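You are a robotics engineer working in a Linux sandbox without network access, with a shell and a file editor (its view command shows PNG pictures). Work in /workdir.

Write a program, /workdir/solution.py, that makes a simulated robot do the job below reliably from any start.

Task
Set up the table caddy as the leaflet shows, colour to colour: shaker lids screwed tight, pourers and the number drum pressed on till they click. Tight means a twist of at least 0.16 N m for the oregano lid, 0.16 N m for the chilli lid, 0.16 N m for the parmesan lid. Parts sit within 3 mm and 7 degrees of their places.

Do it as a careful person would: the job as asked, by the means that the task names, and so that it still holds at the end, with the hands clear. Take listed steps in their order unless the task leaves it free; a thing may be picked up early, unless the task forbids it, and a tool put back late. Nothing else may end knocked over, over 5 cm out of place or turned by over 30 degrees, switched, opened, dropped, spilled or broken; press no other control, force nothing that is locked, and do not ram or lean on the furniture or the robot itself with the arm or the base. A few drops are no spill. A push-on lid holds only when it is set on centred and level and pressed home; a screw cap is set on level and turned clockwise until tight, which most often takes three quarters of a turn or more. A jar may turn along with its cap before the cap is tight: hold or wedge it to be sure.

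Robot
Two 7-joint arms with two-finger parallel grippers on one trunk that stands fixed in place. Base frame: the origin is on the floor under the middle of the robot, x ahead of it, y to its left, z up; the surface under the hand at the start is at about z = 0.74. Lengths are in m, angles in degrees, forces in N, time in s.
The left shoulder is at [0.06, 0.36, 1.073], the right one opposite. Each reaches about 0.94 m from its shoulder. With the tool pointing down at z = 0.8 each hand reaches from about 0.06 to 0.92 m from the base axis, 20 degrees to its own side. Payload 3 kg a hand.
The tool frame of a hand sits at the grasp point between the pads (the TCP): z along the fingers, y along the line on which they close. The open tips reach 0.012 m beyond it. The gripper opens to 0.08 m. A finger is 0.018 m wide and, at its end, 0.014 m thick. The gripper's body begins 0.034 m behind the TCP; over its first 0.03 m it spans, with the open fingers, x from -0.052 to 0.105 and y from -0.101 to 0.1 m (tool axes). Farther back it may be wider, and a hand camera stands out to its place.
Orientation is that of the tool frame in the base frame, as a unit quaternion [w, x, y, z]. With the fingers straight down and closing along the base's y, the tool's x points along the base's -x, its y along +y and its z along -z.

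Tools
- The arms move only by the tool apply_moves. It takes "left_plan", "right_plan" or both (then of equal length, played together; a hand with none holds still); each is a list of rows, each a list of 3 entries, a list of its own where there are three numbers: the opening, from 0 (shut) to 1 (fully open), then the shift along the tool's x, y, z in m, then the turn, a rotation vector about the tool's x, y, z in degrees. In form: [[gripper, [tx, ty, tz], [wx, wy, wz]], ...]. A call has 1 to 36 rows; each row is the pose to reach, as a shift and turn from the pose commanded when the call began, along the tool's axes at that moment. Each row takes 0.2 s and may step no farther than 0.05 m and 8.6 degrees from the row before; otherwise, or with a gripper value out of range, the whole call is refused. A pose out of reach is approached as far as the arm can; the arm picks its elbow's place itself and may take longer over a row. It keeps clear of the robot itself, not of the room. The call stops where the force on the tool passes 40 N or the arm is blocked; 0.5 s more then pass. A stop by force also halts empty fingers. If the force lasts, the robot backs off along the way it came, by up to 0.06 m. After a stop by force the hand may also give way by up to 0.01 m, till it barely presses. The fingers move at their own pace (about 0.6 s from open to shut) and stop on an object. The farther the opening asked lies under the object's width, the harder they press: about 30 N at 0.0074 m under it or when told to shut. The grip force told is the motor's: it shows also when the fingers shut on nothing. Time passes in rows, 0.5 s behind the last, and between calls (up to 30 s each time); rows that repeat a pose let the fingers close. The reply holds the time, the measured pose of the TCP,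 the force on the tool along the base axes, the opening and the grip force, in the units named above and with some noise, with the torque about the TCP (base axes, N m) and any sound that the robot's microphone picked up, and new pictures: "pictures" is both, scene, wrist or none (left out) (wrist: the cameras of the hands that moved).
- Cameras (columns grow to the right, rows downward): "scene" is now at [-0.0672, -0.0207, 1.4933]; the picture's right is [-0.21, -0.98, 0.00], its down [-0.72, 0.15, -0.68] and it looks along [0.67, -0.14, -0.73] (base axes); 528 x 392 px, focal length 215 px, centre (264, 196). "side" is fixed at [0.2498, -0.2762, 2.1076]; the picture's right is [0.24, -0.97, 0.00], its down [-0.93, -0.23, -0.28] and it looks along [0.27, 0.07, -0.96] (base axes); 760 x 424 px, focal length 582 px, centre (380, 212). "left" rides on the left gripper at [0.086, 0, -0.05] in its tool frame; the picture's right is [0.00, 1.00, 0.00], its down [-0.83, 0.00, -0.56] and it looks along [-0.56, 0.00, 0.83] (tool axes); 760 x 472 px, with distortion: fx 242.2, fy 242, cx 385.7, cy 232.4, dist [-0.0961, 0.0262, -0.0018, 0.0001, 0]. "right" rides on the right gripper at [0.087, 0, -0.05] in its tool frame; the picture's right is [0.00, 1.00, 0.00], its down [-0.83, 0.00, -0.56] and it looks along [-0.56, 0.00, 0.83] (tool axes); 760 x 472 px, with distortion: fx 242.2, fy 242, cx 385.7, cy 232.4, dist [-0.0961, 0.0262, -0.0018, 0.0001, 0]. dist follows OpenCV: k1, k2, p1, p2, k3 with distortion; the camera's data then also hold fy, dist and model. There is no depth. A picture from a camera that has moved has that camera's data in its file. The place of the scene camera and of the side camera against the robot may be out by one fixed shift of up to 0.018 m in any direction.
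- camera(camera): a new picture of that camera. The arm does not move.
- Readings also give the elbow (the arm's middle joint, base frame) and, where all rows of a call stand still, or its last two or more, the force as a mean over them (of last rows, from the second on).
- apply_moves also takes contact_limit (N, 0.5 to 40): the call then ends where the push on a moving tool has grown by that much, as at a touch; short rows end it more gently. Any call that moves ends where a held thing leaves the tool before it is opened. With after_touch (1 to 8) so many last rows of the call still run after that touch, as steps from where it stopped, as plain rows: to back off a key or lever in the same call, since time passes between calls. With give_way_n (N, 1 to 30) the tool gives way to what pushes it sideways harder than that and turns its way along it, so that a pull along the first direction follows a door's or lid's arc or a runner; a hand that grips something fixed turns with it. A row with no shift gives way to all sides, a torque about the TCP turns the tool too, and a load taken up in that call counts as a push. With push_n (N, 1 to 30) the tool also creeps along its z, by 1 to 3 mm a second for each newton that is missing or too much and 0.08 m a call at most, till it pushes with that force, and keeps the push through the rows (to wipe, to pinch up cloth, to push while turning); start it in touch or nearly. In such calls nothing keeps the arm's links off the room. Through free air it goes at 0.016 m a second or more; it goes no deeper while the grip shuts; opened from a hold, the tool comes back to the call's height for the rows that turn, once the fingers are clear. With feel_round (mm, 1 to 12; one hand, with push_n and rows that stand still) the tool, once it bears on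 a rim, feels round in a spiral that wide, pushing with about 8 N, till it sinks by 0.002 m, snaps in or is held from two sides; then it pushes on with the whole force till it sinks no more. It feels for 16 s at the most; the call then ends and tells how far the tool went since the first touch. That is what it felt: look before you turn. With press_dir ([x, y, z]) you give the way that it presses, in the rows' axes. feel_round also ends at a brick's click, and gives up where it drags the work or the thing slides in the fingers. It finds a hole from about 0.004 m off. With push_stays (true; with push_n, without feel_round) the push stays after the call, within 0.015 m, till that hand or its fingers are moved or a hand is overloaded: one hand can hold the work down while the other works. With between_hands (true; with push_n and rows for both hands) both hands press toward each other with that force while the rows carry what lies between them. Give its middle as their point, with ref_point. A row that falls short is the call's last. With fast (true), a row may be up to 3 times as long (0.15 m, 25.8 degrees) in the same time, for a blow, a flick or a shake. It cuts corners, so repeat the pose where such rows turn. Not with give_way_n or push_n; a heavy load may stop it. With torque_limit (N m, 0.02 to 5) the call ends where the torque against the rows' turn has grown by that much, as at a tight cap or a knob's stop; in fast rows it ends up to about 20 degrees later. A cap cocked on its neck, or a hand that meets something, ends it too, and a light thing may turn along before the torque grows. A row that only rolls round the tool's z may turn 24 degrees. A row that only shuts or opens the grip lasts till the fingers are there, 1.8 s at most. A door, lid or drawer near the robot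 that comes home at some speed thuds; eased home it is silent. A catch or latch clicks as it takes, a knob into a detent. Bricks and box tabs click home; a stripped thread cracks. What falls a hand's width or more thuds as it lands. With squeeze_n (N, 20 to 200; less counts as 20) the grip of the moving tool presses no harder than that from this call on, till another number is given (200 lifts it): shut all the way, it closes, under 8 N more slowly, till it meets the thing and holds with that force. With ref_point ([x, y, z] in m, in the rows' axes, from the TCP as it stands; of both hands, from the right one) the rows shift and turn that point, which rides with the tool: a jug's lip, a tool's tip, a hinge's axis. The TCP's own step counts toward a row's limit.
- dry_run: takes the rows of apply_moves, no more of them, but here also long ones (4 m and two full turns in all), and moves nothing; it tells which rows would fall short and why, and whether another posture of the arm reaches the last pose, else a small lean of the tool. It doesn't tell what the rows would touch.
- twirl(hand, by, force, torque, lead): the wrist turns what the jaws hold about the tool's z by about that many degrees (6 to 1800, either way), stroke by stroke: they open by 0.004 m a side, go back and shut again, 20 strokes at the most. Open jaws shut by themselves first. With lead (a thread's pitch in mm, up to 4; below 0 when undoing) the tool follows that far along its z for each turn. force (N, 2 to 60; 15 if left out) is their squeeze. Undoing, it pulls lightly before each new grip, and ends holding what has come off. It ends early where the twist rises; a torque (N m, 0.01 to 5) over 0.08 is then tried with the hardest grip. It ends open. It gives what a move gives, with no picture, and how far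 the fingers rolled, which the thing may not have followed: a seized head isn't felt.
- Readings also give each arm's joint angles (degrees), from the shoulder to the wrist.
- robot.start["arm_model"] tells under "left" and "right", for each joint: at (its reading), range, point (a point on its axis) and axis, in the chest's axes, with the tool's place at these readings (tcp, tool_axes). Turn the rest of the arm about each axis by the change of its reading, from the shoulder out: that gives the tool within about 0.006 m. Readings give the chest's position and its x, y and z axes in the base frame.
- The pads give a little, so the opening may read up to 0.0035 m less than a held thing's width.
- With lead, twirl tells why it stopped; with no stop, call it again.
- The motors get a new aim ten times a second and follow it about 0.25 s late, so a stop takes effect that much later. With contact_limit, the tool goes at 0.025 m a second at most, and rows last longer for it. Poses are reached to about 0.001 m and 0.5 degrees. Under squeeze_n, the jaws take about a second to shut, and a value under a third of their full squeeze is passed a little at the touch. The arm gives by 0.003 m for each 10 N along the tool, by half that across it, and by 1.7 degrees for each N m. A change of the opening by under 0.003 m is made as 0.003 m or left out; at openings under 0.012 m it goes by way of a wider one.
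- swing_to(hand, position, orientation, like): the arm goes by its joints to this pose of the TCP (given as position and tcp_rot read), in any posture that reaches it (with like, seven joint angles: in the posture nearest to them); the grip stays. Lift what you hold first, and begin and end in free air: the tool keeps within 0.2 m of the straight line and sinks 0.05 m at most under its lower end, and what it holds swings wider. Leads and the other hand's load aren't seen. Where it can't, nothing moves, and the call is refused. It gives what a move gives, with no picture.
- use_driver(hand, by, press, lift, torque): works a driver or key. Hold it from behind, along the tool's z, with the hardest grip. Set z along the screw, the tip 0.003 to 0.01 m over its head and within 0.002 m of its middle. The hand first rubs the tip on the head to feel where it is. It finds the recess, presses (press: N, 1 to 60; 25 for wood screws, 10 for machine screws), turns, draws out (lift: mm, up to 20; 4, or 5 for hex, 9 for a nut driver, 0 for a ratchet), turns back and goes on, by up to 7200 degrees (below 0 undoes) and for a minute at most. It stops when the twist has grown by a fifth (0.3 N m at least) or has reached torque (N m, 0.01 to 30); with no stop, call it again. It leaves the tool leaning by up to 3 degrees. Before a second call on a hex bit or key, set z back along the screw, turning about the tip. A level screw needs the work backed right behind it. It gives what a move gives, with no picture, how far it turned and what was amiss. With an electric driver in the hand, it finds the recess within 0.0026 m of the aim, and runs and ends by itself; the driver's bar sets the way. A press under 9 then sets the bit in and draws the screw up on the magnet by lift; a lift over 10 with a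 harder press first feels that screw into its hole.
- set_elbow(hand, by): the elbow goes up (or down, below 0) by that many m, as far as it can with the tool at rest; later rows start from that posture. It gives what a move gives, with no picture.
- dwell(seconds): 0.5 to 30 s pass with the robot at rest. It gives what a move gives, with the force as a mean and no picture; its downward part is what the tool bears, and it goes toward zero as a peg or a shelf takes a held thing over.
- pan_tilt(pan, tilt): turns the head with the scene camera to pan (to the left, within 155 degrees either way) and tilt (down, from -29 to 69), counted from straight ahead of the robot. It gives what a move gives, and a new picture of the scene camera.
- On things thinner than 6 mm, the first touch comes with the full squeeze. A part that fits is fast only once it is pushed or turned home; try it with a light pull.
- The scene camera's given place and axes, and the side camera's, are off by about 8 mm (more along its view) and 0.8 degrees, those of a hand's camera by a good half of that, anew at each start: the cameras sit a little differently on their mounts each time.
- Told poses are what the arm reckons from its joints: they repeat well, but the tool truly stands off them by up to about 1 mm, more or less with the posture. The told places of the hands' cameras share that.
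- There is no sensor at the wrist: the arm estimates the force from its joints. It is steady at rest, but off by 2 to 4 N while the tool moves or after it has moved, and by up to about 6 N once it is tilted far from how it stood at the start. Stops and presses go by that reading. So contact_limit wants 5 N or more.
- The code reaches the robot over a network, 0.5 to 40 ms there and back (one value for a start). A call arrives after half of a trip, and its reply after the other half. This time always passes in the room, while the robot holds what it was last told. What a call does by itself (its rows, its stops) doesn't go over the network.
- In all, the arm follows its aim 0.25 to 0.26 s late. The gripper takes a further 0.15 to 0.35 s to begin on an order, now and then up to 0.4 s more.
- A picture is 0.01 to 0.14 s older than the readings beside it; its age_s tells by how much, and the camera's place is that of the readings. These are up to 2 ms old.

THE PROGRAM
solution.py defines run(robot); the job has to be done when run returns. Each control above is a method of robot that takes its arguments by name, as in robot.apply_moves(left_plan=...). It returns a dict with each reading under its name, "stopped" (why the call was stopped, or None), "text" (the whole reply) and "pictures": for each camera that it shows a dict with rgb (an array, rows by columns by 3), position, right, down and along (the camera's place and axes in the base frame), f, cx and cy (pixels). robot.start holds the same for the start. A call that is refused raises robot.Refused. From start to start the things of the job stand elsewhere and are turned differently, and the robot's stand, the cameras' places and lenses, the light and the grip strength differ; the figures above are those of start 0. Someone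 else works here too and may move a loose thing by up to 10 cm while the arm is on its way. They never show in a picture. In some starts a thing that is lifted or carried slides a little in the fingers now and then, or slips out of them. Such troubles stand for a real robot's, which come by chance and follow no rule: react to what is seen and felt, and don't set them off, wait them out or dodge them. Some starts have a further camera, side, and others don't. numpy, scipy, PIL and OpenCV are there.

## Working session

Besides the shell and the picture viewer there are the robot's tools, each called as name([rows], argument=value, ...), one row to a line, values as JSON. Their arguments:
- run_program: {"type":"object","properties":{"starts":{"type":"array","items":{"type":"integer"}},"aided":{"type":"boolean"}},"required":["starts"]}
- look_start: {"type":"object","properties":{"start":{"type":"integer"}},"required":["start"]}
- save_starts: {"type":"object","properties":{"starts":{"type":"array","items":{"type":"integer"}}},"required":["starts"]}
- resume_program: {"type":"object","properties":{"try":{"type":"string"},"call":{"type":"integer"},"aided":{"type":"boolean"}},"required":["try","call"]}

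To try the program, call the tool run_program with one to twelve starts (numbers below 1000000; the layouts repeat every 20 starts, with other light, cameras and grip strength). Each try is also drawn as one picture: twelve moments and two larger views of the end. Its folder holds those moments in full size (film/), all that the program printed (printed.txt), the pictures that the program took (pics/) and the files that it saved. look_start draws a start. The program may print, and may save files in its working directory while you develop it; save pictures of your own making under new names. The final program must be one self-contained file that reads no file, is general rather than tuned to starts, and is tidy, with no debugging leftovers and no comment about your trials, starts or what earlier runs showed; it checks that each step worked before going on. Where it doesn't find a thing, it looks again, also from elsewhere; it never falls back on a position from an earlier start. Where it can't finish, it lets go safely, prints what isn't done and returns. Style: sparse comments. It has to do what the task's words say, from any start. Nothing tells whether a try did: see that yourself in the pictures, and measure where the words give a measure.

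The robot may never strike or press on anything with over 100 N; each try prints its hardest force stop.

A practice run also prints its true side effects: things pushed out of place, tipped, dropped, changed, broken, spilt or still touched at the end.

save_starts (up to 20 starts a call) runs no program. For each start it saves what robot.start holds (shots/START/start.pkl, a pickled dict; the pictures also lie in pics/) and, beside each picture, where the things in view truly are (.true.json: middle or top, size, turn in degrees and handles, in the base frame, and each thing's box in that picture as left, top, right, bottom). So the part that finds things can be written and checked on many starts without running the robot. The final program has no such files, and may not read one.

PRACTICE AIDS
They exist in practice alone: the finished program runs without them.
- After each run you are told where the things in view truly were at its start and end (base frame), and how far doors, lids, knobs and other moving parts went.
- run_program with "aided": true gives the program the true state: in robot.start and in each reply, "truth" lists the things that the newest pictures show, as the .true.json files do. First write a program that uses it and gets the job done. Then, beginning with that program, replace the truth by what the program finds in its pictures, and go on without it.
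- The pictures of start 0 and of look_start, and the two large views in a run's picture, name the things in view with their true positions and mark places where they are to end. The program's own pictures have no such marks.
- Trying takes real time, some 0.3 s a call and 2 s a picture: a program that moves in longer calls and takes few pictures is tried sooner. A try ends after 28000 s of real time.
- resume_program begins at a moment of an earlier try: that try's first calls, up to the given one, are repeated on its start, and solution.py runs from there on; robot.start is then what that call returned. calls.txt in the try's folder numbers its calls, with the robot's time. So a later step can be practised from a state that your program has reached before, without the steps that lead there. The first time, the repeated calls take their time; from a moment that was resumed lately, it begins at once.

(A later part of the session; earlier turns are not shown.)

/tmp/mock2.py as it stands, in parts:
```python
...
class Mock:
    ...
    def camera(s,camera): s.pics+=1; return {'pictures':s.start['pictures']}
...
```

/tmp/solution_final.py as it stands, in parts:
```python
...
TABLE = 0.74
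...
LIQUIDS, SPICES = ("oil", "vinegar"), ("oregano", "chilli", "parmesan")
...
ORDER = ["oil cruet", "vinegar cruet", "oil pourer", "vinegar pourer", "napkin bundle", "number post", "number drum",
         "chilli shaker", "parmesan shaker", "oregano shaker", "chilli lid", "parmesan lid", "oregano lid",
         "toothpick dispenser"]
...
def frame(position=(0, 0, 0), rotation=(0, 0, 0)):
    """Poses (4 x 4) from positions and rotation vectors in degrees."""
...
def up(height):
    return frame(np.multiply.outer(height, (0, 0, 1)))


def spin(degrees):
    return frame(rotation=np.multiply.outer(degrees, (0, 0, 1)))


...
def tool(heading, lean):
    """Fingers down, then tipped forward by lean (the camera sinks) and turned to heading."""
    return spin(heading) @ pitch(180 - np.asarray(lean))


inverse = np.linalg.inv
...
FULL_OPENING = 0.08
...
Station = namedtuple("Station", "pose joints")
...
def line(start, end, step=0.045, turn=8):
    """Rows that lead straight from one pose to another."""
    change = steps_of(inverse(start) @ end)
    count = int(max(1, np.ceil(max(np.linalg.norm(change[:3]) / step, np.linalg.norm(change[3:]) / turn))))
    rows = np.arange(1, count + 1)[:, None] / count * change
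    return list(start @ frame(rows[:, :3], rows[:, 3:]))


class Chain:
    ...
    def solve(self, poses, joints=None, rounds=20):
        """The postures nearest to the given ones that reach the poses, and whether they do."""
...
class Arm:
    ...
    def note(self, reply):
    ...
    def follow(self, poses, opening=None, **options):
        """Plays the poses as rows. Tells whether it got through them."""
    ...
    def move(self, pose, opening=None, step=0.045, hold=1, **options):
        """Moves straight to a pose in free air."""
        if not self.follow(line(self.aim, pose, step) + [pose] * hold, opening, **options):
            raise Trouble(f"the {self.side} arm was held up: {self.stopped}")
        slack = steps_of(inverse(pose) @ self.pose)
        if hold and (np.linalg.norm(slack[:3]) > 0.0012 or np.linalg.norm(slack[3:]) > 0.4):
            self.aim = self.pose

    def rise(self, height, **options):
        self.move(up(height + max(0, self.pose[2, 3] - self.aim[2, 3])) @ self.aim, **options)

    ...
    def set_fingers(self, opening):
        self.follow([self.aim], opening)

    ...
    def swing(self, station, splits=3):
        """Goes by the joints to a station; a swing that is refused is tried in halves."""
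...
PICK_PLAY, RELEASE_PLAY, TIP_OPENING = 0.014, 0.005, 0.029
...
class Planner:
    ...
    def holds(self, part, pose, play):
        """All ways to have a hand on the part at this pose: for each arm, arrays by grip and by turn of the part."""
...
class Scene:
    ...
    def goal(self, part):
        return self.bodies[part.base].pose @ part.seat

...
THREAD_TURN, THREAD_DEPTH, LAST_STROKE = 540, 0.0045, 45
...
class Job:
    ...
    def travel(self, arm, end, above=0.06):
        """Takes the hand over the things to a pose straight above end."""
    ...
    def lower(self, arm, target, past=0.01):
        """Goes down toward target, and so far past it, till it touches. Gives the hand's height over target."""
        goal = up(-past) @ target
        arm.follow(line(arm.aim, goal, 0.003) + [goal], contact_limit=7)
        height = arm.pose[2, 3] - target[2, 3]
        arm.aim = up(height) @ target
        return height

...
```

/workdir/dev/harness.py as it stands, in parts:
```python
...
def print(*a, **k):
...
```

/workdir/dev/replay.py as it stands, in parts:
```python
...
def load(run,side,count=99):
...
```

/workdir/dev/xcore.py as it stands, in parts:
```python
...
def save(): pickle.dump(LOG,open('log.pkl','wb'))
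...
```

```bash
cd /workdir && for s in 188 186 180; do tail -n 1 runs/041_start$s/calls.txt; done; sed -n 1205,1219p /tmp/solution_final.py; cat > dev/x_measure.py <<'EOF'


# ============ throwaway: measures the twist of the lids on a finished caddy ============
import pickle, traceback


class Proxy:
    def __init__(s, robot):
        s.robot, s.Refused = robot, robot.Refused
        saved = pickle.load(open('/workdir/shots/0/start.pkl', 'rb'))
        s.start = {**saved, **{k: v for k, v in robot.start.items() if k != 'pictures'}}

    def __getattr__(s, n):
        return getattr(s.robot, n)


def reading(robot, top, side, fill, count=16):
    M = []
    for _ in range(count):
        r = robot.dwell(seconds=0.5)
        M.append((r[top.side + '_moment'][2], r[side.side + '_moment'][2]))
    T = {t['name']: t for t in robot.camera(camera=side.side)['truth']}
    a, b = T.get(fill + ' lid'), T.get(fill + ' shaker')
    return np.mean(M, 0), np.std(M, 0) / count ** 0.5, (a['yaw'] - b['yaw']) if a and b else np.nan


def measure(robot):
    job = Job(Proxy(robot)); scene, planner = job.scene, job.planner
    T = {t['name']: t for c in ('scene', 'left', 'right') for t in robot.camera(camera=c)['truth']}
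    c = T['table caddy']
    scene.caddy.pose = frame((*c['centre'][:2], TABLE), (0, 0, c['yaw']))
    scene.leaflet.pose = frame((c['centre'][0] + 0.3, c['centre'][1], TABLE), (0, 0, -90))
    for name in ORDER:
        p = scene.parts[name]; p.pose, p.placed = scene.goal(p), True
        if p.kind == 'lid':
            p.pose = up(-THREAD_DEPTH) @ p.pose
        if name in T:
            p.pose[:2, 3] = T[name]['centre'][:2]
    for fill in SPICES:
        lid = scene.parts[fill + ' lid']
        options = []
        for arm, (cost, poses, joints) in planner.holds(lid, lid.pose, RELEASE_PLAY).items():
            cost = cost + np.array([g.cost for g in lid.grips])[:, None]
            k = np.unravel_index(cost.argmin(), cost.shape)
            options.append((cost[k], arm, Station(poses[k], joints[k])))
        _, top, station = min(options, key=lambda o: o[0])
        side = next(a for a in job.arms if a is not top)
        job.travel(top, station, 0.07)
        top.set_fingers(lid.width + RELEASE_PLAY + 0.001)
        top.move(up(0.002) @ station.pose, step=0.005, contact_limit=12)
        top.set_fingers(0); top.move(top.aim)
        home = top.aim
        top.rise(0.22, step=0.02)
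        above = top.station
        spot = np.array([0.46, 0, 1.04]); lean = np.degrees(np.arcsin(-home[2, 0]))
        meet = frame(spot) @ tool(-60 * top.sign, lean)
        top.swing(Station(meet, top.chain.solve(meet[None])[0][0]))
        T2 = {t['name']: t for c in ('scene', top.side) for t in robot.camera(camera=c)['truth']}
        body = np.array(T2[fill + ' shaker']['centre']) - (0, 0, 0.022)
        grip = frame(body) @ tool(-70 * side.sign, 90); back = grip @ frame((0, 0, -0.12))
        side.swing(Station(back, side.chain.solve(back[None])[0][0]))
        side.move(back, FULL_OPENING); side.move(grip, step=0.02)
        side.set_fingers(0); side.move(side.aim)
        axis, base = frame(T2[fill + ' lid']['centre']), top.aim
        zero, _, rel0 = reading(robot, top, side, fill, 30)
        print(fill, top.side, f'lean {lean:.0f} widths {top.width} {side.width} zero', zero.round(2))
        row = []
        for a in (-1, -2, -3, -1.5, 0, 1, 2, 3, 4, 6, 9, 14, 22):
            pose = axis @ spin(a) @ inverse(axis) @ base
            top.follow(line(top.aim, pose, turn=1) + [pose])
            m, e, rel = reading(robot, top, side, fill)
            m = m - zero
            row.append(f'{a}:{(m[0] - m[1]) / 2:+.2f}({m[0]:+.2f},{-m[1]:+.2f})r{(rel - rel0 + 180) % 360 - 180:.0f}')
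        print('  ', ' '.join(row), f'se {e.mean():.2f}')
        top.follow(line(top.aim, base, turn=4))
        side.set_fingers(FULL_OPENING); side.move(back); side.swing(side.rest)
        top.swing(above); top.move(up(0.03) @ home)
        job.lower(top, home)
        top.set_fingers(lid.width + RELEASE_PLAY); top.rise(0.2)
        top.swing(top.rest)


def run(robot):
    try:
        measure(robot)
    except Exception:
        print(traceback.format_exc())
EOF
cat /tmp/solution_final.py dev/x_measure.py > solution.py && cp /tmp/solution_final.py solution_final.bak && python3 -c "import ast;ast.parse(open('solution.py').read())"
```

```text
544 769.9 s swing_to
522 731.8 s swing_to
532 740.2 s swing_to
    def route(self, arm, start, end, load=None, grasp=None, above=0.06):
        """A lift straight up from start, then the stations up to one at least so far above end; or None."""
        ends = np.array([start.pose, end.pose])
        lowest = carry(ends, self.outline_of(arm, load, grasp))[..., 2].min(1) - TABLE
        for slack, splits, floor in product((0.02, 0.007), range(3), FLOORS):
            lifts = np.maximum(floor - lowest, (0, above))
            poses = up(lifts) @ ends
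            joints, reached = arm.chain.solve(poses, np.array([start.joints, end.joints]))
            if reached.all() and all(self.passable(arm, one, one, load, grasp, slack) for one in joints):
                stations = self.bridge(arm, *map(Station, poses, joints), load, grasp, slack, splits)
                if stations:
                    return lifts[0], stations
        return None

    def detour(self, arm, end, above):
```

resume_program(try="runs/041_start188", call=544, aided=true)

```text
start 188: the program ran to its end; ended at 1696 s after 870 calls; force stops 0; side effects: none; picture: runs/042_start188/film.png
truly, at the start (base frame, m): table caddy middle [0.55, -0.05, 0.753], turned -90.0 degrees; oil cruet middle [0.575, 0.179, 0.805], turned -174.0 degrees; vinegar cruet middle [0.694, 0.019, 0.805], turned -126.0 degrees; oregano shaker middle [0.334, 0.264, 0.778], turned 30.0 degrees; chilli shaker middle [0.667, 0.267, 0.778], turned -26.0 degrees; parmesan shaker middle [0.413, -0.221, 0.778], turned 51.0 degrees; toothpick dispenser middle [0.599, -0.4, 0.776], turned -131.0 degrees; napkin bundle middle [0.492, -0.312, 0.782], turned -166.0 degrees; number post middle [0.396, -0.004, 0.75], turned 83.0 degrees; oil pourer middle [0.453, 0.136, 0.755], turned -147.0 degrees; vinegar pourer middle [0.533, -0.228, 0.755], turned 172.0 degrees; oregano lid middle [0.332, -0.34, 0.748], turned 170.0 degrees; chilli lid middle [0.344, -0.129, 0.748], turned -123.0 degrees; parmesan lid middle [0.687, -0.141, 0.748], turned -133.0 degrees; number drum middle [0.586, 0.263, 0.76], turned 68.0 degrees
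truly, at the end (base frame, m): table caddy middle [0.552, -0.052, 0.753], turned -90.0 degrees; oil cruet middle [0.601, 0.046, 0.813], turned 176.0 degrees; vinegar cruet middle [0.6, -0.15, 0.813], turned -136.0 degrees; oregano shaker middle [0.503, 0.047, 0.786], turned 112.0 degrees; chilli shaker middle [0.505, -0.018, 0.786], turned -106.0 degrees; parmesan shaker middle [0.504, -0.084, 0.786], turned 45.0 degrees; toothpick dispenser middle [0.504, -0.15, 0.784], turned -101.0 degrees; napkin bundle middle [0.608, -0.052, 0.79], turned -90.0 degrees; number post middle [0.558, -0.052, 0.819], turned 0.0 degrees; oil pourer middle [0.601, 0.046, 0.891], turned -71.0 degrees; vinegar pourer middle [0.6, -0.15, 0.891], turned 50.0 degrees; oregano lid middle [0.503, 0.047, 0.821], turned 6.0 degrees; chilli lid middle [0.505, -0.018, 0.821], turned 66.0 degrees; parmesan lid middle [0.504, -0.084, 0.821], turned -77.0 degrees; number drum middle [0.558, -0.052, 0.898], turned 38.0 degrees
oregano left lean 10 widths 0.0439 0.0432 zero [-0.05 -0.12]
   -1:+0.03(+0.14,-0.09)r1 -2:+0.17(+0.37,-0.03)r1 -3:+0.19(+0.29,+0.08)r1 -1.5:-0.12(-0.11,-0.13)r1 0:-0.04(-0.07,-0.02)r2 1:-0.10(-0.13,-0.07)r4 2:-0.05(-0.02,-0.08)r4 3:-0.07(-0.03,-0.11)r5 4:-0.11(-0.13,-0.10)r7 6:-0.12(-0.10,-0.13)r9 9:-0.09(-0.15,-0.03)r12 14:-0.07(-0.09,-0.05)r17 22:-0.08(-0.07,-0.09)r25 se 0.00
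chilli left lean 25 widths 0.0432 0.043 zero [ 0.12 -0.1 ]
   -1:+0.42(+0.42,+0.43)r0 -2:+0.61(+0.46,+0.76)r0 -3:+0.46(+0.47,+0.44)r0 -1.5:-0.02(-0.03,-0.01)r0 0:-0.21(-0.25,-0.17)r0 1:-0.27(-0.33,-0.21)r0 2:-0.31(-0.36,-0.27)r1 3:-0.27(-0.23,-0.32)r2 4:-0.27(-0.28,-0.26)r2 6:-0.30(-0.39,-0.21)r4 9:-0.25(-0.29,-0.21)r7 14:-0.17(-0.16,-0.18)r12 22:-0.05(+0.04,-0.14)r20 se 0.01
parmesan right lean 25 widths 0.0439 0.0432 zero [-0.05  0.21]
   -1:+0.55(+0.43,+0.66)r0 -2:+0.54(+0.42,+0.66)r0 -3:+0.49(+0.46,+0.53)r0 -1.5:-0.11(-0.14,-0.07)r0 0:-0.07(-0.02,-0.11)r1 1:-0.12(-0.13,-0.10)r2 2:-0.19(-0.17,-0.21)r3 3:-0.23(-0.25,-0.20)r4 4:-0.21(-0.29,-0.13)r5 6:+0.00(-0.04,+0.05)r7 9:-0.04(-0.07,-0.01)r10 14:-0.07(-0.06,-0.08)r15 22:+0.07(+0.01,+0.13)r23 se 0.00
```

```bash
cd /workdir && python3 dev/twist.py 039 2>&1 | tail -14 | cut -c1-200; python3 - <<'EOF'
s=open('/workdir/dev/x_measure.py').read()
a=s.index("def reading("); b=s.index("def measure(")
s=s[:a]+'''ROWS = []


def reading(robot, top, side, fill, tag):
    for _ in range(2):
        r = robot.dwell(seconds=0.5)
    top.note(r); side.note(r)
    T = {t['name']: t for t in r.get('truth', [])}
    a, b = T.get(fill + ' lid'), T.get(fill + ' shaker')
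    ROWS.append(dict(fill=fill, tag=tag, top=top.side, lid=a, shaker=b, aims=(top.aim, side.aim), poses=(top.pose, side.pose),
                     r={k: v for k, v in r.items() if k not in ('pictures', 'truth')}))


'''+s[b:]
a=s.index("        zero, _, rel0"); b=s.index("        top.follow(line(top.aim, base, turn=4))")
s=s[:a]+'''        robot.camera(camera=side.side)
        top.set_fingers(0.06); top.move(top.aim, hold=2); base = top.aim
        reading(robot, top, side, fill, 'free')
        top.set_fingers(0); top.follow([top.aim] * 2)
        reading(robot, top, side, fill, 'shut')
        for a in [*np.arange(0.5, 4.1, 0.5), *range(5, 12), *range(12, 41, 3), *range(36, 11, -3), *range(11, -3, -1)]:
            pose = axis @ spin(a) @ inverse(axis) @ base
            top.follow(line(top.aim, pose, turn=1) + [pose])
            reading(robot, top, side, fill, a)
        top.set_fingers(0.06); top.follow([base] * 2)
        reading(robot, top, side, fill, 'free')
        top.set_fingers(0); top.follow([top.aim] * 2)
'''+s[b:]
s=s.replace("        print(traceback.format_exc())","        print(traceback.format_exc())\n    pickle.dump(ROWS, open('rows.pkl', 'wb'))")
open('/workdir/dev/x_measure2.py','w').write(s)
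EOF
cat /tmp/solution_final.py dev/x_measure2.py > solution.py && python3 -c "import ast;ast.parse(open('solution.py').read())"
```

```text
039_start161 ore 30 free [ 0.06  0.2  -0.01  0.06 -0.04 -0.03] stall [0.17 0.23 0.08]
039_start162 chi 30 free [ 0.08  0.19  0.16 -0.04  0.11  0.18  0.09  0.22] stall [0.21 0.21 0.2 ]
039_start162 par 30 free [ 0.04  0.05  0.19  0.01 -0.08 -0.02  0.1 ] stall [0.16 0.12 0.24]
039_start162 ore 30 free [-0.06  0.17 -0.04  0.09 -0.02  0.04  0.11] stall [0.34 0.01 0.22]
039_start163 chi 30 free [-0.18 -0.22 -0.04 -0.05 -0.11 -0.28 -0.02] stall [-0.04  0.05  0.03]
039_start163 par 30 free [-0.12 -0.11 -0.13 -0.25 -0.04 -0.11 -0.01 -0.18] stall [-0.08  0.01  0.09]
039_start163 ore 30 free [0.01 0.   0.   0.04 0.01 0.06] stall [0.09 0.19 0.09]
039_start164 chi 30 free [ 0.08 -0.12  0.03  0.02 -0.27 -0.05 -0.01  0.01] stall [0.13 0.13 0.14]
039_start164 par 30 free [0.1  0.17 0.18 0.17 0.08 0.04 0.05 0.04] stall [0.26 0.41 0.15]
039_start164 ore -30 free [-0.16 -0.14 -0.12 -0.18 -0.11 -0.1 ] stall [0.01 0.07 0.15]
039_start165 chi 31 free [-0.08  0.1  -0.02  0.07 -0.13  0.07 -0.04  0.04] stall [0.07 0.07 0.2 ]
039_start165 par -41 free [-0.08  0.09 -0.06 -0.01 -0.03  0.07] stall [0.11 0.16 0.17]
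039_start165 ore -40 free [0.14 0.04 0.28 0.01 0.03 0.11] stall [0.07 0.02 0.15]
[0.025 0.232 0.159] [0.135 0.153 0.133] [0.   0.07 0.07 0.08 0.11 0.11 0.12 0.13 0.14 0.14 0.15 0.16 0.18 0.19 0.19 0.2  0.2  0.2  0.2  0.21 0.22 0.24 0.25 0.26 0.28 0.28 0.28 0.28 0.29 0.29 0.29 0.3 
```

resume_program(try="runs/041_start188", call=544, aided=true)

```text
start 188: the program ran to its end; ended at 1418 s after 552 calls; force stops 0; side effects: none; picture: runs/043_start188/film.png
truly, at the start (base frame, m): table caddy middle [0.55, -0.05, 0.753], turned -90.0 degrees; oil cruet middle [0.575, 0.179, 0.805], turned -174.0 degrees; vinegar cruet middle [0.694, 0.019, 0.805], turned -126.0 degrees; oregano shaker middle [0.334, 0.264, 0.778], turned 30.0 degrees; chilli shaker middle [0.667, 0.267, 0.778], turned -26.0 degrees; parmesan shaker middle [0.413, -0.221, 0.778], turned 51.0 degrees; toothpick dispenser middle [0.599, -0.4, 0.776], turned -131.0 degrees; napkin bundle middle [0.492, -0.312, 0.782], turned -166.0 degrees; number post middle [0.396, -0.004, 0.75], turned 83.0 degrees; oil pourer middle [0.453, 0.136, 0.755], turned -147.0 degrees; vinegar pourer middle [0.533, -0.228, 0.755], turned 172.0 degrees; oregano lid middle [0.332, -0.34, 0.748], turned 170.0 degrees; chilli lid middle [0.344, -0.129, 0.748], turned -123.0 degrees; parmesan lid middle [0.687, -0.141, 0.748], turned -133.0 degrees; number drum middle [0.586, 0.263, 0.76], turned 68.0 degrees
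truly, at the end (base frame, m): table caddy middle [0.552, -0.052, 0.753], turned -90.0 degrees; oil cruet middle [0.601, 0.046, 0.813], turned 176.0 degrees; vinegar cruet middle [0.6, -0.15, 0.813], turned -136.0 degrees; oregano shaker middle [0.504, 0.047, 0.786], turned 114.0 degrees; chilli shaker middle [0.504, -0.018, 0.786], turned -105.0 degrees; parmesan shaker middle [0.503, -0.084, 0.786], turned 45.0 degrees; toothpick dispenser middle [0.504, -0.15, 0.784], turned -101.0 degrees; napkin bundle middle [0.608, -0.052, 0.79], turned -90.0 degrees; number post middle [0.558, -0.052, 0.819], turned 0.0 degrees; oil pourer middle [0.601, 0.046, 0.891], turned -71.0 degrees; vinegar pourer middle [0.6, -0.15, 0.891], turned 50.0 degrees; oregano lid middle [0.504, 0.047, 0.821], turned 4.0 degrees; chilli lid middle [0.504, -0.018, 0.821], turned 67.0 degrees; parmesan lid middle [0.503, -0.084, 0.821], turned -80.0 degrees; number drum middle [0.558, -0.052, 0.898], turned 38.0 degrees
```

```bash
cd /workdir && cat > dev/x_rows.py <<'EOF'
import pickle, sys, numpy as np
from scipy.spatial.transform import Rotation
from PIL import Image, ImageDraw
runs=sys.argv[1:]
W=Image.new('RGB',(1500,330*len(runs)),'white'); D=ImageDraw.Draw(W)
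def yaw(a,b): return Rotation.from_matrix(a[:3,:3]@b[:3,:3].T).as_rotvec(degrees=True)[2]
for j,run in enumerate(runs):
    R=pickle.load(open(f'/workdir/runs/{run}/rows.pkl','rb'))
    for i,fill in enumerate(('oregano','chilli','parmesan')):
        rows=[r for r in R if r['fill']==fill]
        if not rows: continue
        top=rows[0]['top']; side='left' if top=='right' else 'right'
        Mt=np.array([r['r'][top+'_moment'][2] for r in rows]); Ms=np.array([r['r'][side+'_moment'][2] for r in rows])
        dt=np.array([yaw(r['poses'][0],r['aims'][0]) for r in rows]); ds=np.array([yaw(r['poses'][1],r['aims'][1]) for r in rows])
        rel=np.array([(r['lid']['yaw']-r['shaker']['yaw']) if r['lid'] and r['shaker'] else np.nan for r in rows]); rel=(rel-rel[0]+180)%360-180
        x0,y0=500*i+30,330*j+165
        for v in (-.32,-.16,0,.16,.32): D.line([x0,y0-v*300,x0+460,y0-v*300],fill='gray' if v else 'black'); D.text((x0-28,y0-v*300-5),f'{v}',fill='black')
        xs=x0+np.arange(len(rows))*460/len(rows)
        for y,c in ((-(Mt-Mt[0]),'orange'),(Ms-Ms[0],'skyblue'),((ds-ds[0])/1.7,'blue'),(-(dt-dt[0])/1.7,'red'),(rel/100,'green')):
            D.line([(x,y0-np.clip(np.nan_to_num(v),-.54,.54)*300) for x,v in zip(xs,y)],fill=c,width=2)
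        D.text((x0,y0-160),f'{run} {fill} top={top}: orange/red top moment/deflection, sky/blue holder, green turn/100',fill='black')
        if '-v' in sys.argv or len(runs)==1:
            print(fill,'rel',rel.astype(int).tolist()); print('  holder defl',((ds-ds[0])/1.7).round(2).tolist())
W.save('/workdir/v/a.png')
EOF
python3 dev/x_rows.py 043_start188
```

```text
oregano rel [0, 0, 0, 1, 0, 1, 1, 1, 2, 2, 3, 4, 5, 6, 7, 8, 9, 11, 14, 17, 20, 24, 26, 30, 33, 36, 38, 36, 33, 30, 27, 24, 21, 18, 15, 12, 11, 10, 9, 9, 8, 7, 6, 5, 4, 3, 2, 1, 0, -1, 0]
  holder defl [0.0, 0.0, 0.11, 0.13, 0.17, 0.24, 0.17, 0.24, 0.24, 0.24, 0.27, 0.27, 0.21, 0.27, 0.17, 0.27, 0.21, 0.21, 0.13, 0.13, 0.04, 0.0, 0.0, 0.0, 0.04, 0.0, 0.04, -0.07, -0.07, -0.07, -0.07, -0.07, -0.07, -0.14, -0.13, -0.13, -0.24, -0.24, -0.24, -0.3, -0.2, -0.24, -0.34, -0.28, -0.27, -0.27, -0.28, -0.28, -0.28, -0.28, -0.08]
chilli rel [0, 0, 0, 0, 0, 1, 1, 2, 2, 3, 4, 5, 6, 6, 7, 8, 9, 11, 13, 16, 19, 23, 26, 29, 32, 35, 38, 35, 32, 29, 26, 23, 20, 17, 14, 12, 10, 10, 9, 8, 7, 6, 5, 4, 3, 2, 1, 0, 0, 0, 0]
  holder defl [0.0, -0.07, 0.0, 0.11, 0.17, 0.24, 0.3, 0.25, 0.17, 0.28, 0.25, 0.21, 0.24, 0.24, 0.25, 0.24, 0.24, 0.17, 0.14, 0.07, 0.07, 0.07, 0.04, -0.07, -0.07, -0.07, 0.01, -0.07, -0.04, -0.07, -0.07, -0.07, -0.17, -0.17, -0.2, -0.28, -0.28, -0.3, -0.2, -0.3, -0.28, -0.34, -0.3, -0.28, -0.28, -0.3, -0.3, -0.34, -0.65, -0.78, -0.07]
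parmesan rel [0, 0, 0, -1, -1, 0, 0, 1, 1, 2, 3, 4, 5, 6, 7, 8, 8, 10, 13, 16, 19, 22, 25, 28, 31, 34, 37, 34, 31, 28, 25, 22, 20, 17, 14, 11, 11, 10, 8, 8, 7, 6, 5, 4, 3, 2, 1, 0, -1, -1, 0]
  holder defl [0.0, 0.0, 0.0, 0.17, 0.24, 0.24, 0.24, 0.24, 0.24, 0.24, 0.24, 0.24, 0.24, 0.24, 0.2, 0.2, 0.24, 0.2, 0.2, 0.13, 0.07, 0.07, 0.07, 0.0, 0.0, 0.0, -0.04, -0.04, -0.04, -0.07, -0.07, -0.11, -0.14, -0.14, -0.17, -0.24, -0.21, -0.21, -0.25, -0.21, -0.28, -0.21, -0.3, -0.25, -0.24, -0.21, -0.28, -0.28, -0.38, -0.45, 0.0]
```

View /workdir/v/a.png

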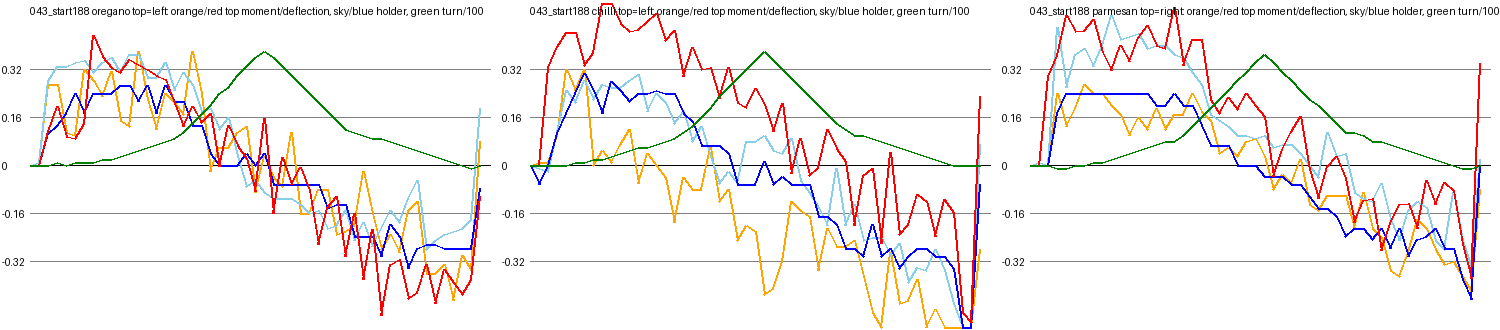

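resume_program(try="runs/041_start180", call=532, aided=true)

```text
start 180: the program ran to its end; ended at 1382 s after 553 calls; force stops 1, the hardest at 40 N; side effects: none; picture: runs/044_start180/film.png
truly, at the start (base frame, m): table caddy middle [0.584, -0.183, 0.753], turned -99.0 degrees; oil cruet middle [0.568, 0.109, 0.805], turned 157.0 degrees; vinegar cruet middle [0.793, -0.301, 0.805], turned -23.0 degrees; oregano shaker middle [0.685, 0.039, 0.778], turned -34.0 degrees; chilli shaker middle [0.765, 0.007, 0.778], turned 69.0 degrees; parmesan shaker middle [0.434, 0.059, 0.778], turned -84.0 degrees; toothpick dispenser middle [0.749, -0.122, 0.776], turned -136.0 degrees; napkin bundle middle [0.456, -0.532, 0.782], turned -94.0 degrees; number post middle [0.437, -0.089, 0.75], turned 85.0 degrees; oil pourer middle [0.681, 0.172, 0.755], turned 168.0 degrees; vinegar pourer middle [0.389, -0.374, 0.755], turned -28.0 degrees; oregano lid middle [0.565, -0.465, 0.748], turned 34.0 degrees; chilli lid middle [0.81, -0.468, 0.748], turned -29.0 degrees; parmesan lid middle [0.427, -0.21, 0.748], turned -134.0 degrees; number drum middle [0.441, 0.19, 0.76], turned 125.0 degrees; leaflet middle [0.935, -0.03, 0.873], turned -85.0 degrees
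truly, at the end (base frame, m): table caddy middle [0.586, -0.185, 0.753], turned -99.0 degrees; oil cruet middle [0.649, -0.095, 0.813], turned 138.0 degrees; vinegar cruet middle [0.62, -0.289, 0.813], turned -22.0 degrees; oregano shaker middle [0.553, -0.08, 0.786], turned -101.0 degrees; chilli shaker middle [0.544, -0.145, 0.786], turned -66.0 degrees; parmesan shaker middle [0.534, -0.211, 0.786], turned 180.0 degrees; toothpick dispenser middle [0.524, -0.274, 0.784], turned 126.0 degrees; napkin bundle middle [0.641, -0.193, 0.79], turned -99.0 degrees; number post middle [0.592, -0.185, 0.819], turned -9.0 degrees; oil pourer middle [0.649, -0.095, 0.891], turned -39.0 degrees; vinegar pourer middle [0.62, -0.289, 0.891], turned -77.0 degrees; oregano lid middle [0.553, -0.08, 0.821], turned -173.0 degrees; chilli lid middle [0.544, -0.145, 0.821], turned 106.0 degrees; parmesan lid middle [0.534, -0.211, 0.821], turned 40.0 degrees; number drum middle [0.592, -0.185, 0.898], turned 86.0 degrees
```

resume_program(try="runs/041_start186", call=522, aided=true)

```text
start 186: the program ran to its end; ended at 1376 s after 552 calls; force stops 0; side effects: none; picture: runs/045_start186/film.png
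truly, at the start (base frame, m): table caddy middle [0.577, -0.11, 0.753], turned -96.0 degrees; oil cruet middle [0.665, 0.246, 0.805], turned -68.0 degrees; vinegar cruet middle [0.516, -0.439, 0.805], turned -122.0 degrees; oregano shaker middle [0.494, 0.096, 0.778], turned 163.0 degrees; chilli shaker middle [0.478, 0.234, 0.778], turned 81.0 degrees; parmesan shaker middle [0.399, 0.161, 0.778], turned 26.0 degrees; toothpick dispenser middle [0.628, -0.337, 0.776], turned -148.0 degrees; napkin bundle middle [0.702, -0.389, 0.782], turned 104.0 degrees; number post middle [0.405, -0.068, 0.75], turned 87.0 degrees; oil pourer middle [0.644, 0.083, 0.755], turned 122.0 degrees; vinegar pourer middle [0.457, -0.355, 0.755], turned -76.0 degrees; oregano lid middle [0.379, -0.332, 0.748], turned -31.0 degrees; chilli lid middle [0.404, -0.455, 0.748], turned 64.0 degrees; parmesan lid middle [0.336, -0.186, 0.748], turned 92.0 degrees; number drum middle [0.409, -0.221, 0.76], turned 160.0 degrees; leaflet middle [0.878, 0.019, 0.873], turned -95.0 degrees
truly, at the end (base frame, m): table caddy middle [0.579, -0.109, 0.753], turned -96.0 degrees; oil cruet middle [0.638, -0.017, 0.813], turned -84.0 degrees; vinegar cruet middle [0.618, -0.212, 0.813], turned -98.0 degrees; oregano shaker middle [0.541, -0.006, 0.786], turned 89.0 degrees; chilli shaker middle [0.534, -0.071, 0.786], turned 99.0 degrees; parmesan shaker middle [0.527, -0.137, 0.786], turned -70.0 degrees; toothpick dispenser middle [0.522, -0.201, 0.784], turned -134.0 degrees; napkin bundle middle [0.635, -0.114, 0.79], turned 84.0 degrees; number post middle [0.586, -0.11, 0.819], turned -6.0 degrees; oil pourer middle [0.638, -0.017, 0.891], turned -45.0 degrees; vinegar pourer middle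 [0.618, -0.212, 0.891], turned -106.0 degrees; oregano lid middle [0.541, -0.006, 0.821], turned 124.0 degrees; chilli lid middle [0.534, -0.071, 0.821], turned 13.0 degrees; parmesan lid middle [0.527, -0.137, 0.821], turned 65.0 degrees; number drum middle [0.586, -0.11, 0.898], turned 173.0 degrees
```

```bash
cd /workdir && cp solution_final.bak solution.py && md5sum solution.py solution_final.bak runs/041_start189/solution.py runs/040_start166/solution.py && grep -c "pickle\|open(" solution.py; tail -n 11 solution.py; cat runs/044_start180/printed.txt runs/045_start186/printed.txt; python3 dev/x_rows.py 044_start180 045_start186 && python3 - <<'EOF'
import pickle, numpy as np
from scipy.spatial.transform import Rotation
def yaw(a,b): return Rotation.from_matrix(a[:3,:3]@b[:3,:3].T).as_rotvec(degrees=True)[2]
for run in ('043_start188','044_start180','045_start186'):
    R=pickle.load(open(f'/workdir/runs/{run}/rows.pkl','rb'))
    for fill in ('oregano','chilli','parmesan'):
        rows=[r for r in R if r['fill']==fill]
        if not rows: print(run,fill,'no data'); continue
        d=np.array([yaw(r['poses'][1],r['aims'][1]) for r in rows])/1.7
        rel=np.array([(r['lid']['yaw']-r['shaker']['yaw']) if r['lid'] and r['shaker'] else np.nan for r in rows]); rel=(rel-rel[0]+180)%360-180
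        k=np.nanargmax(rel); out=np.arange(len(rows))<=k
        first=out&(rel>=1)&(rel<=7); free=out&(rel>=28)
        print(run,fill,f'loosening 1-7 deg: {np.median(d[first])-d[0]:.2f} N m over unloaded zero, {np.median(d[first])-np.median(d[free]):.2f} over free running')
EOF
```

```text
d70986cd84712edd3537a9a832cb16a1  solution.py
d70986cd84712edd3537a9a832cb16a1  solution_final.bak
d70986cd84712edd3537a9a832cb16a1  runs/041_start189/solution.py
d70986cd84712edd3537a9a832cb16a1  runs/040_start166/solution.py
0


def run(robot):
    job = Job(robot)
    try:
        job.run()
    except Exception as trouble:
        print(f"Stopped: {trouble}")
    job.finish()
    missing = [name for name in ORDER if name not in job.done]
    print("Not done: " + ", ".join(missing) if missing else "The caddy is set up.")
043_start188 oregano loosening 1-7 deg: 0.24 N m over unloaded zero, 0.22 over free running
043_start188 chilli loosening 1-7 deg: 0.24 N m over unloaded zero, 0.31 over free running
043_start188 parmesan loosening 1-7 deg: 0.24 N m over unloaded zero, 0.24 over free running
044_start180 oregano loosening 1-7 deg: 0.21 N m over unloaded zero, 0.18 over free running
044_start180 chilli loosening 1-7 deg: 0.27 N m over unloaded zero, 0.22 over free running
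044_start180 parmesan loosening 1-7 deg: 0.28 N m over unloaded zero, 0.20 over free running
045_start186 oregano loosening 1-7 deg: 0.34 N m over unloaded zero, 0.25 over free running
045_start186 chilli loosening 1-7 deg: 0.34 N m over unloaded zero, 0.25 over free running
045_start186 parmesan loosening 1-7 deg: 0.27 N m over unloaded zero, 0.26 over free running
```

View /workdir/v/a.png

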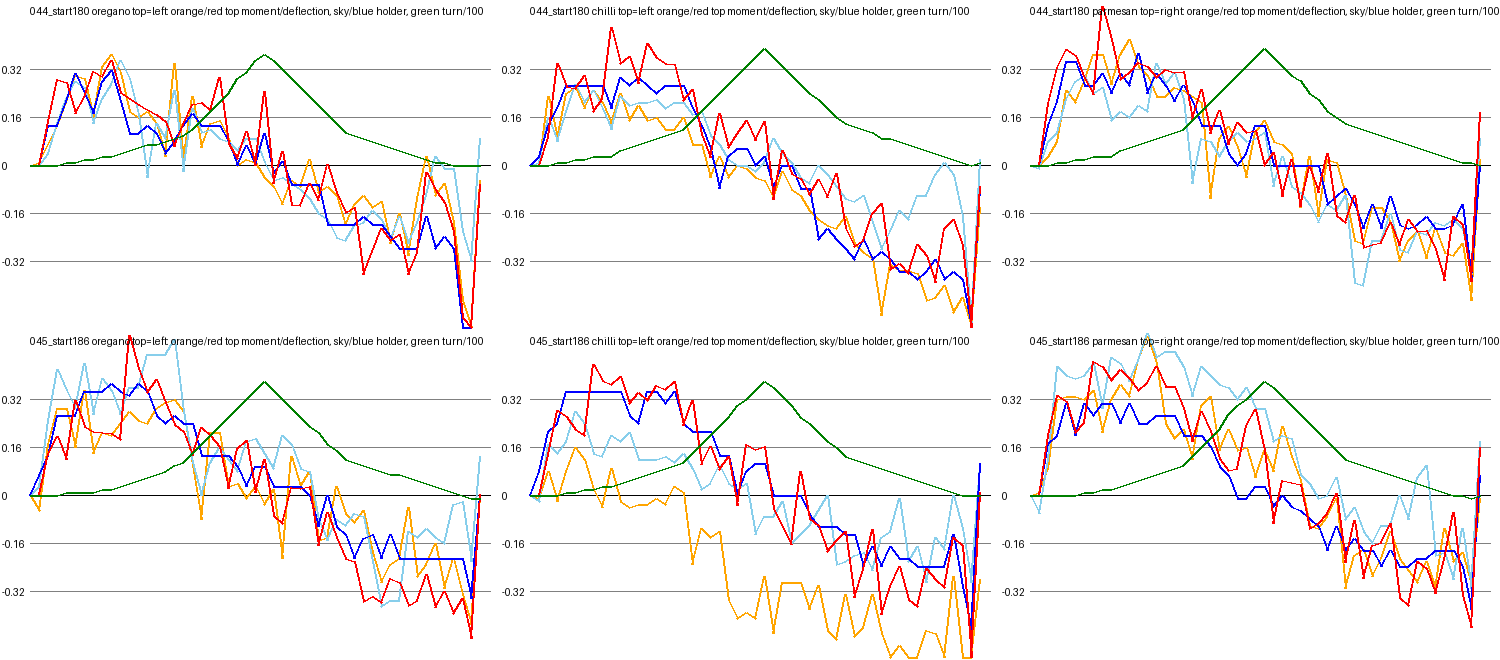

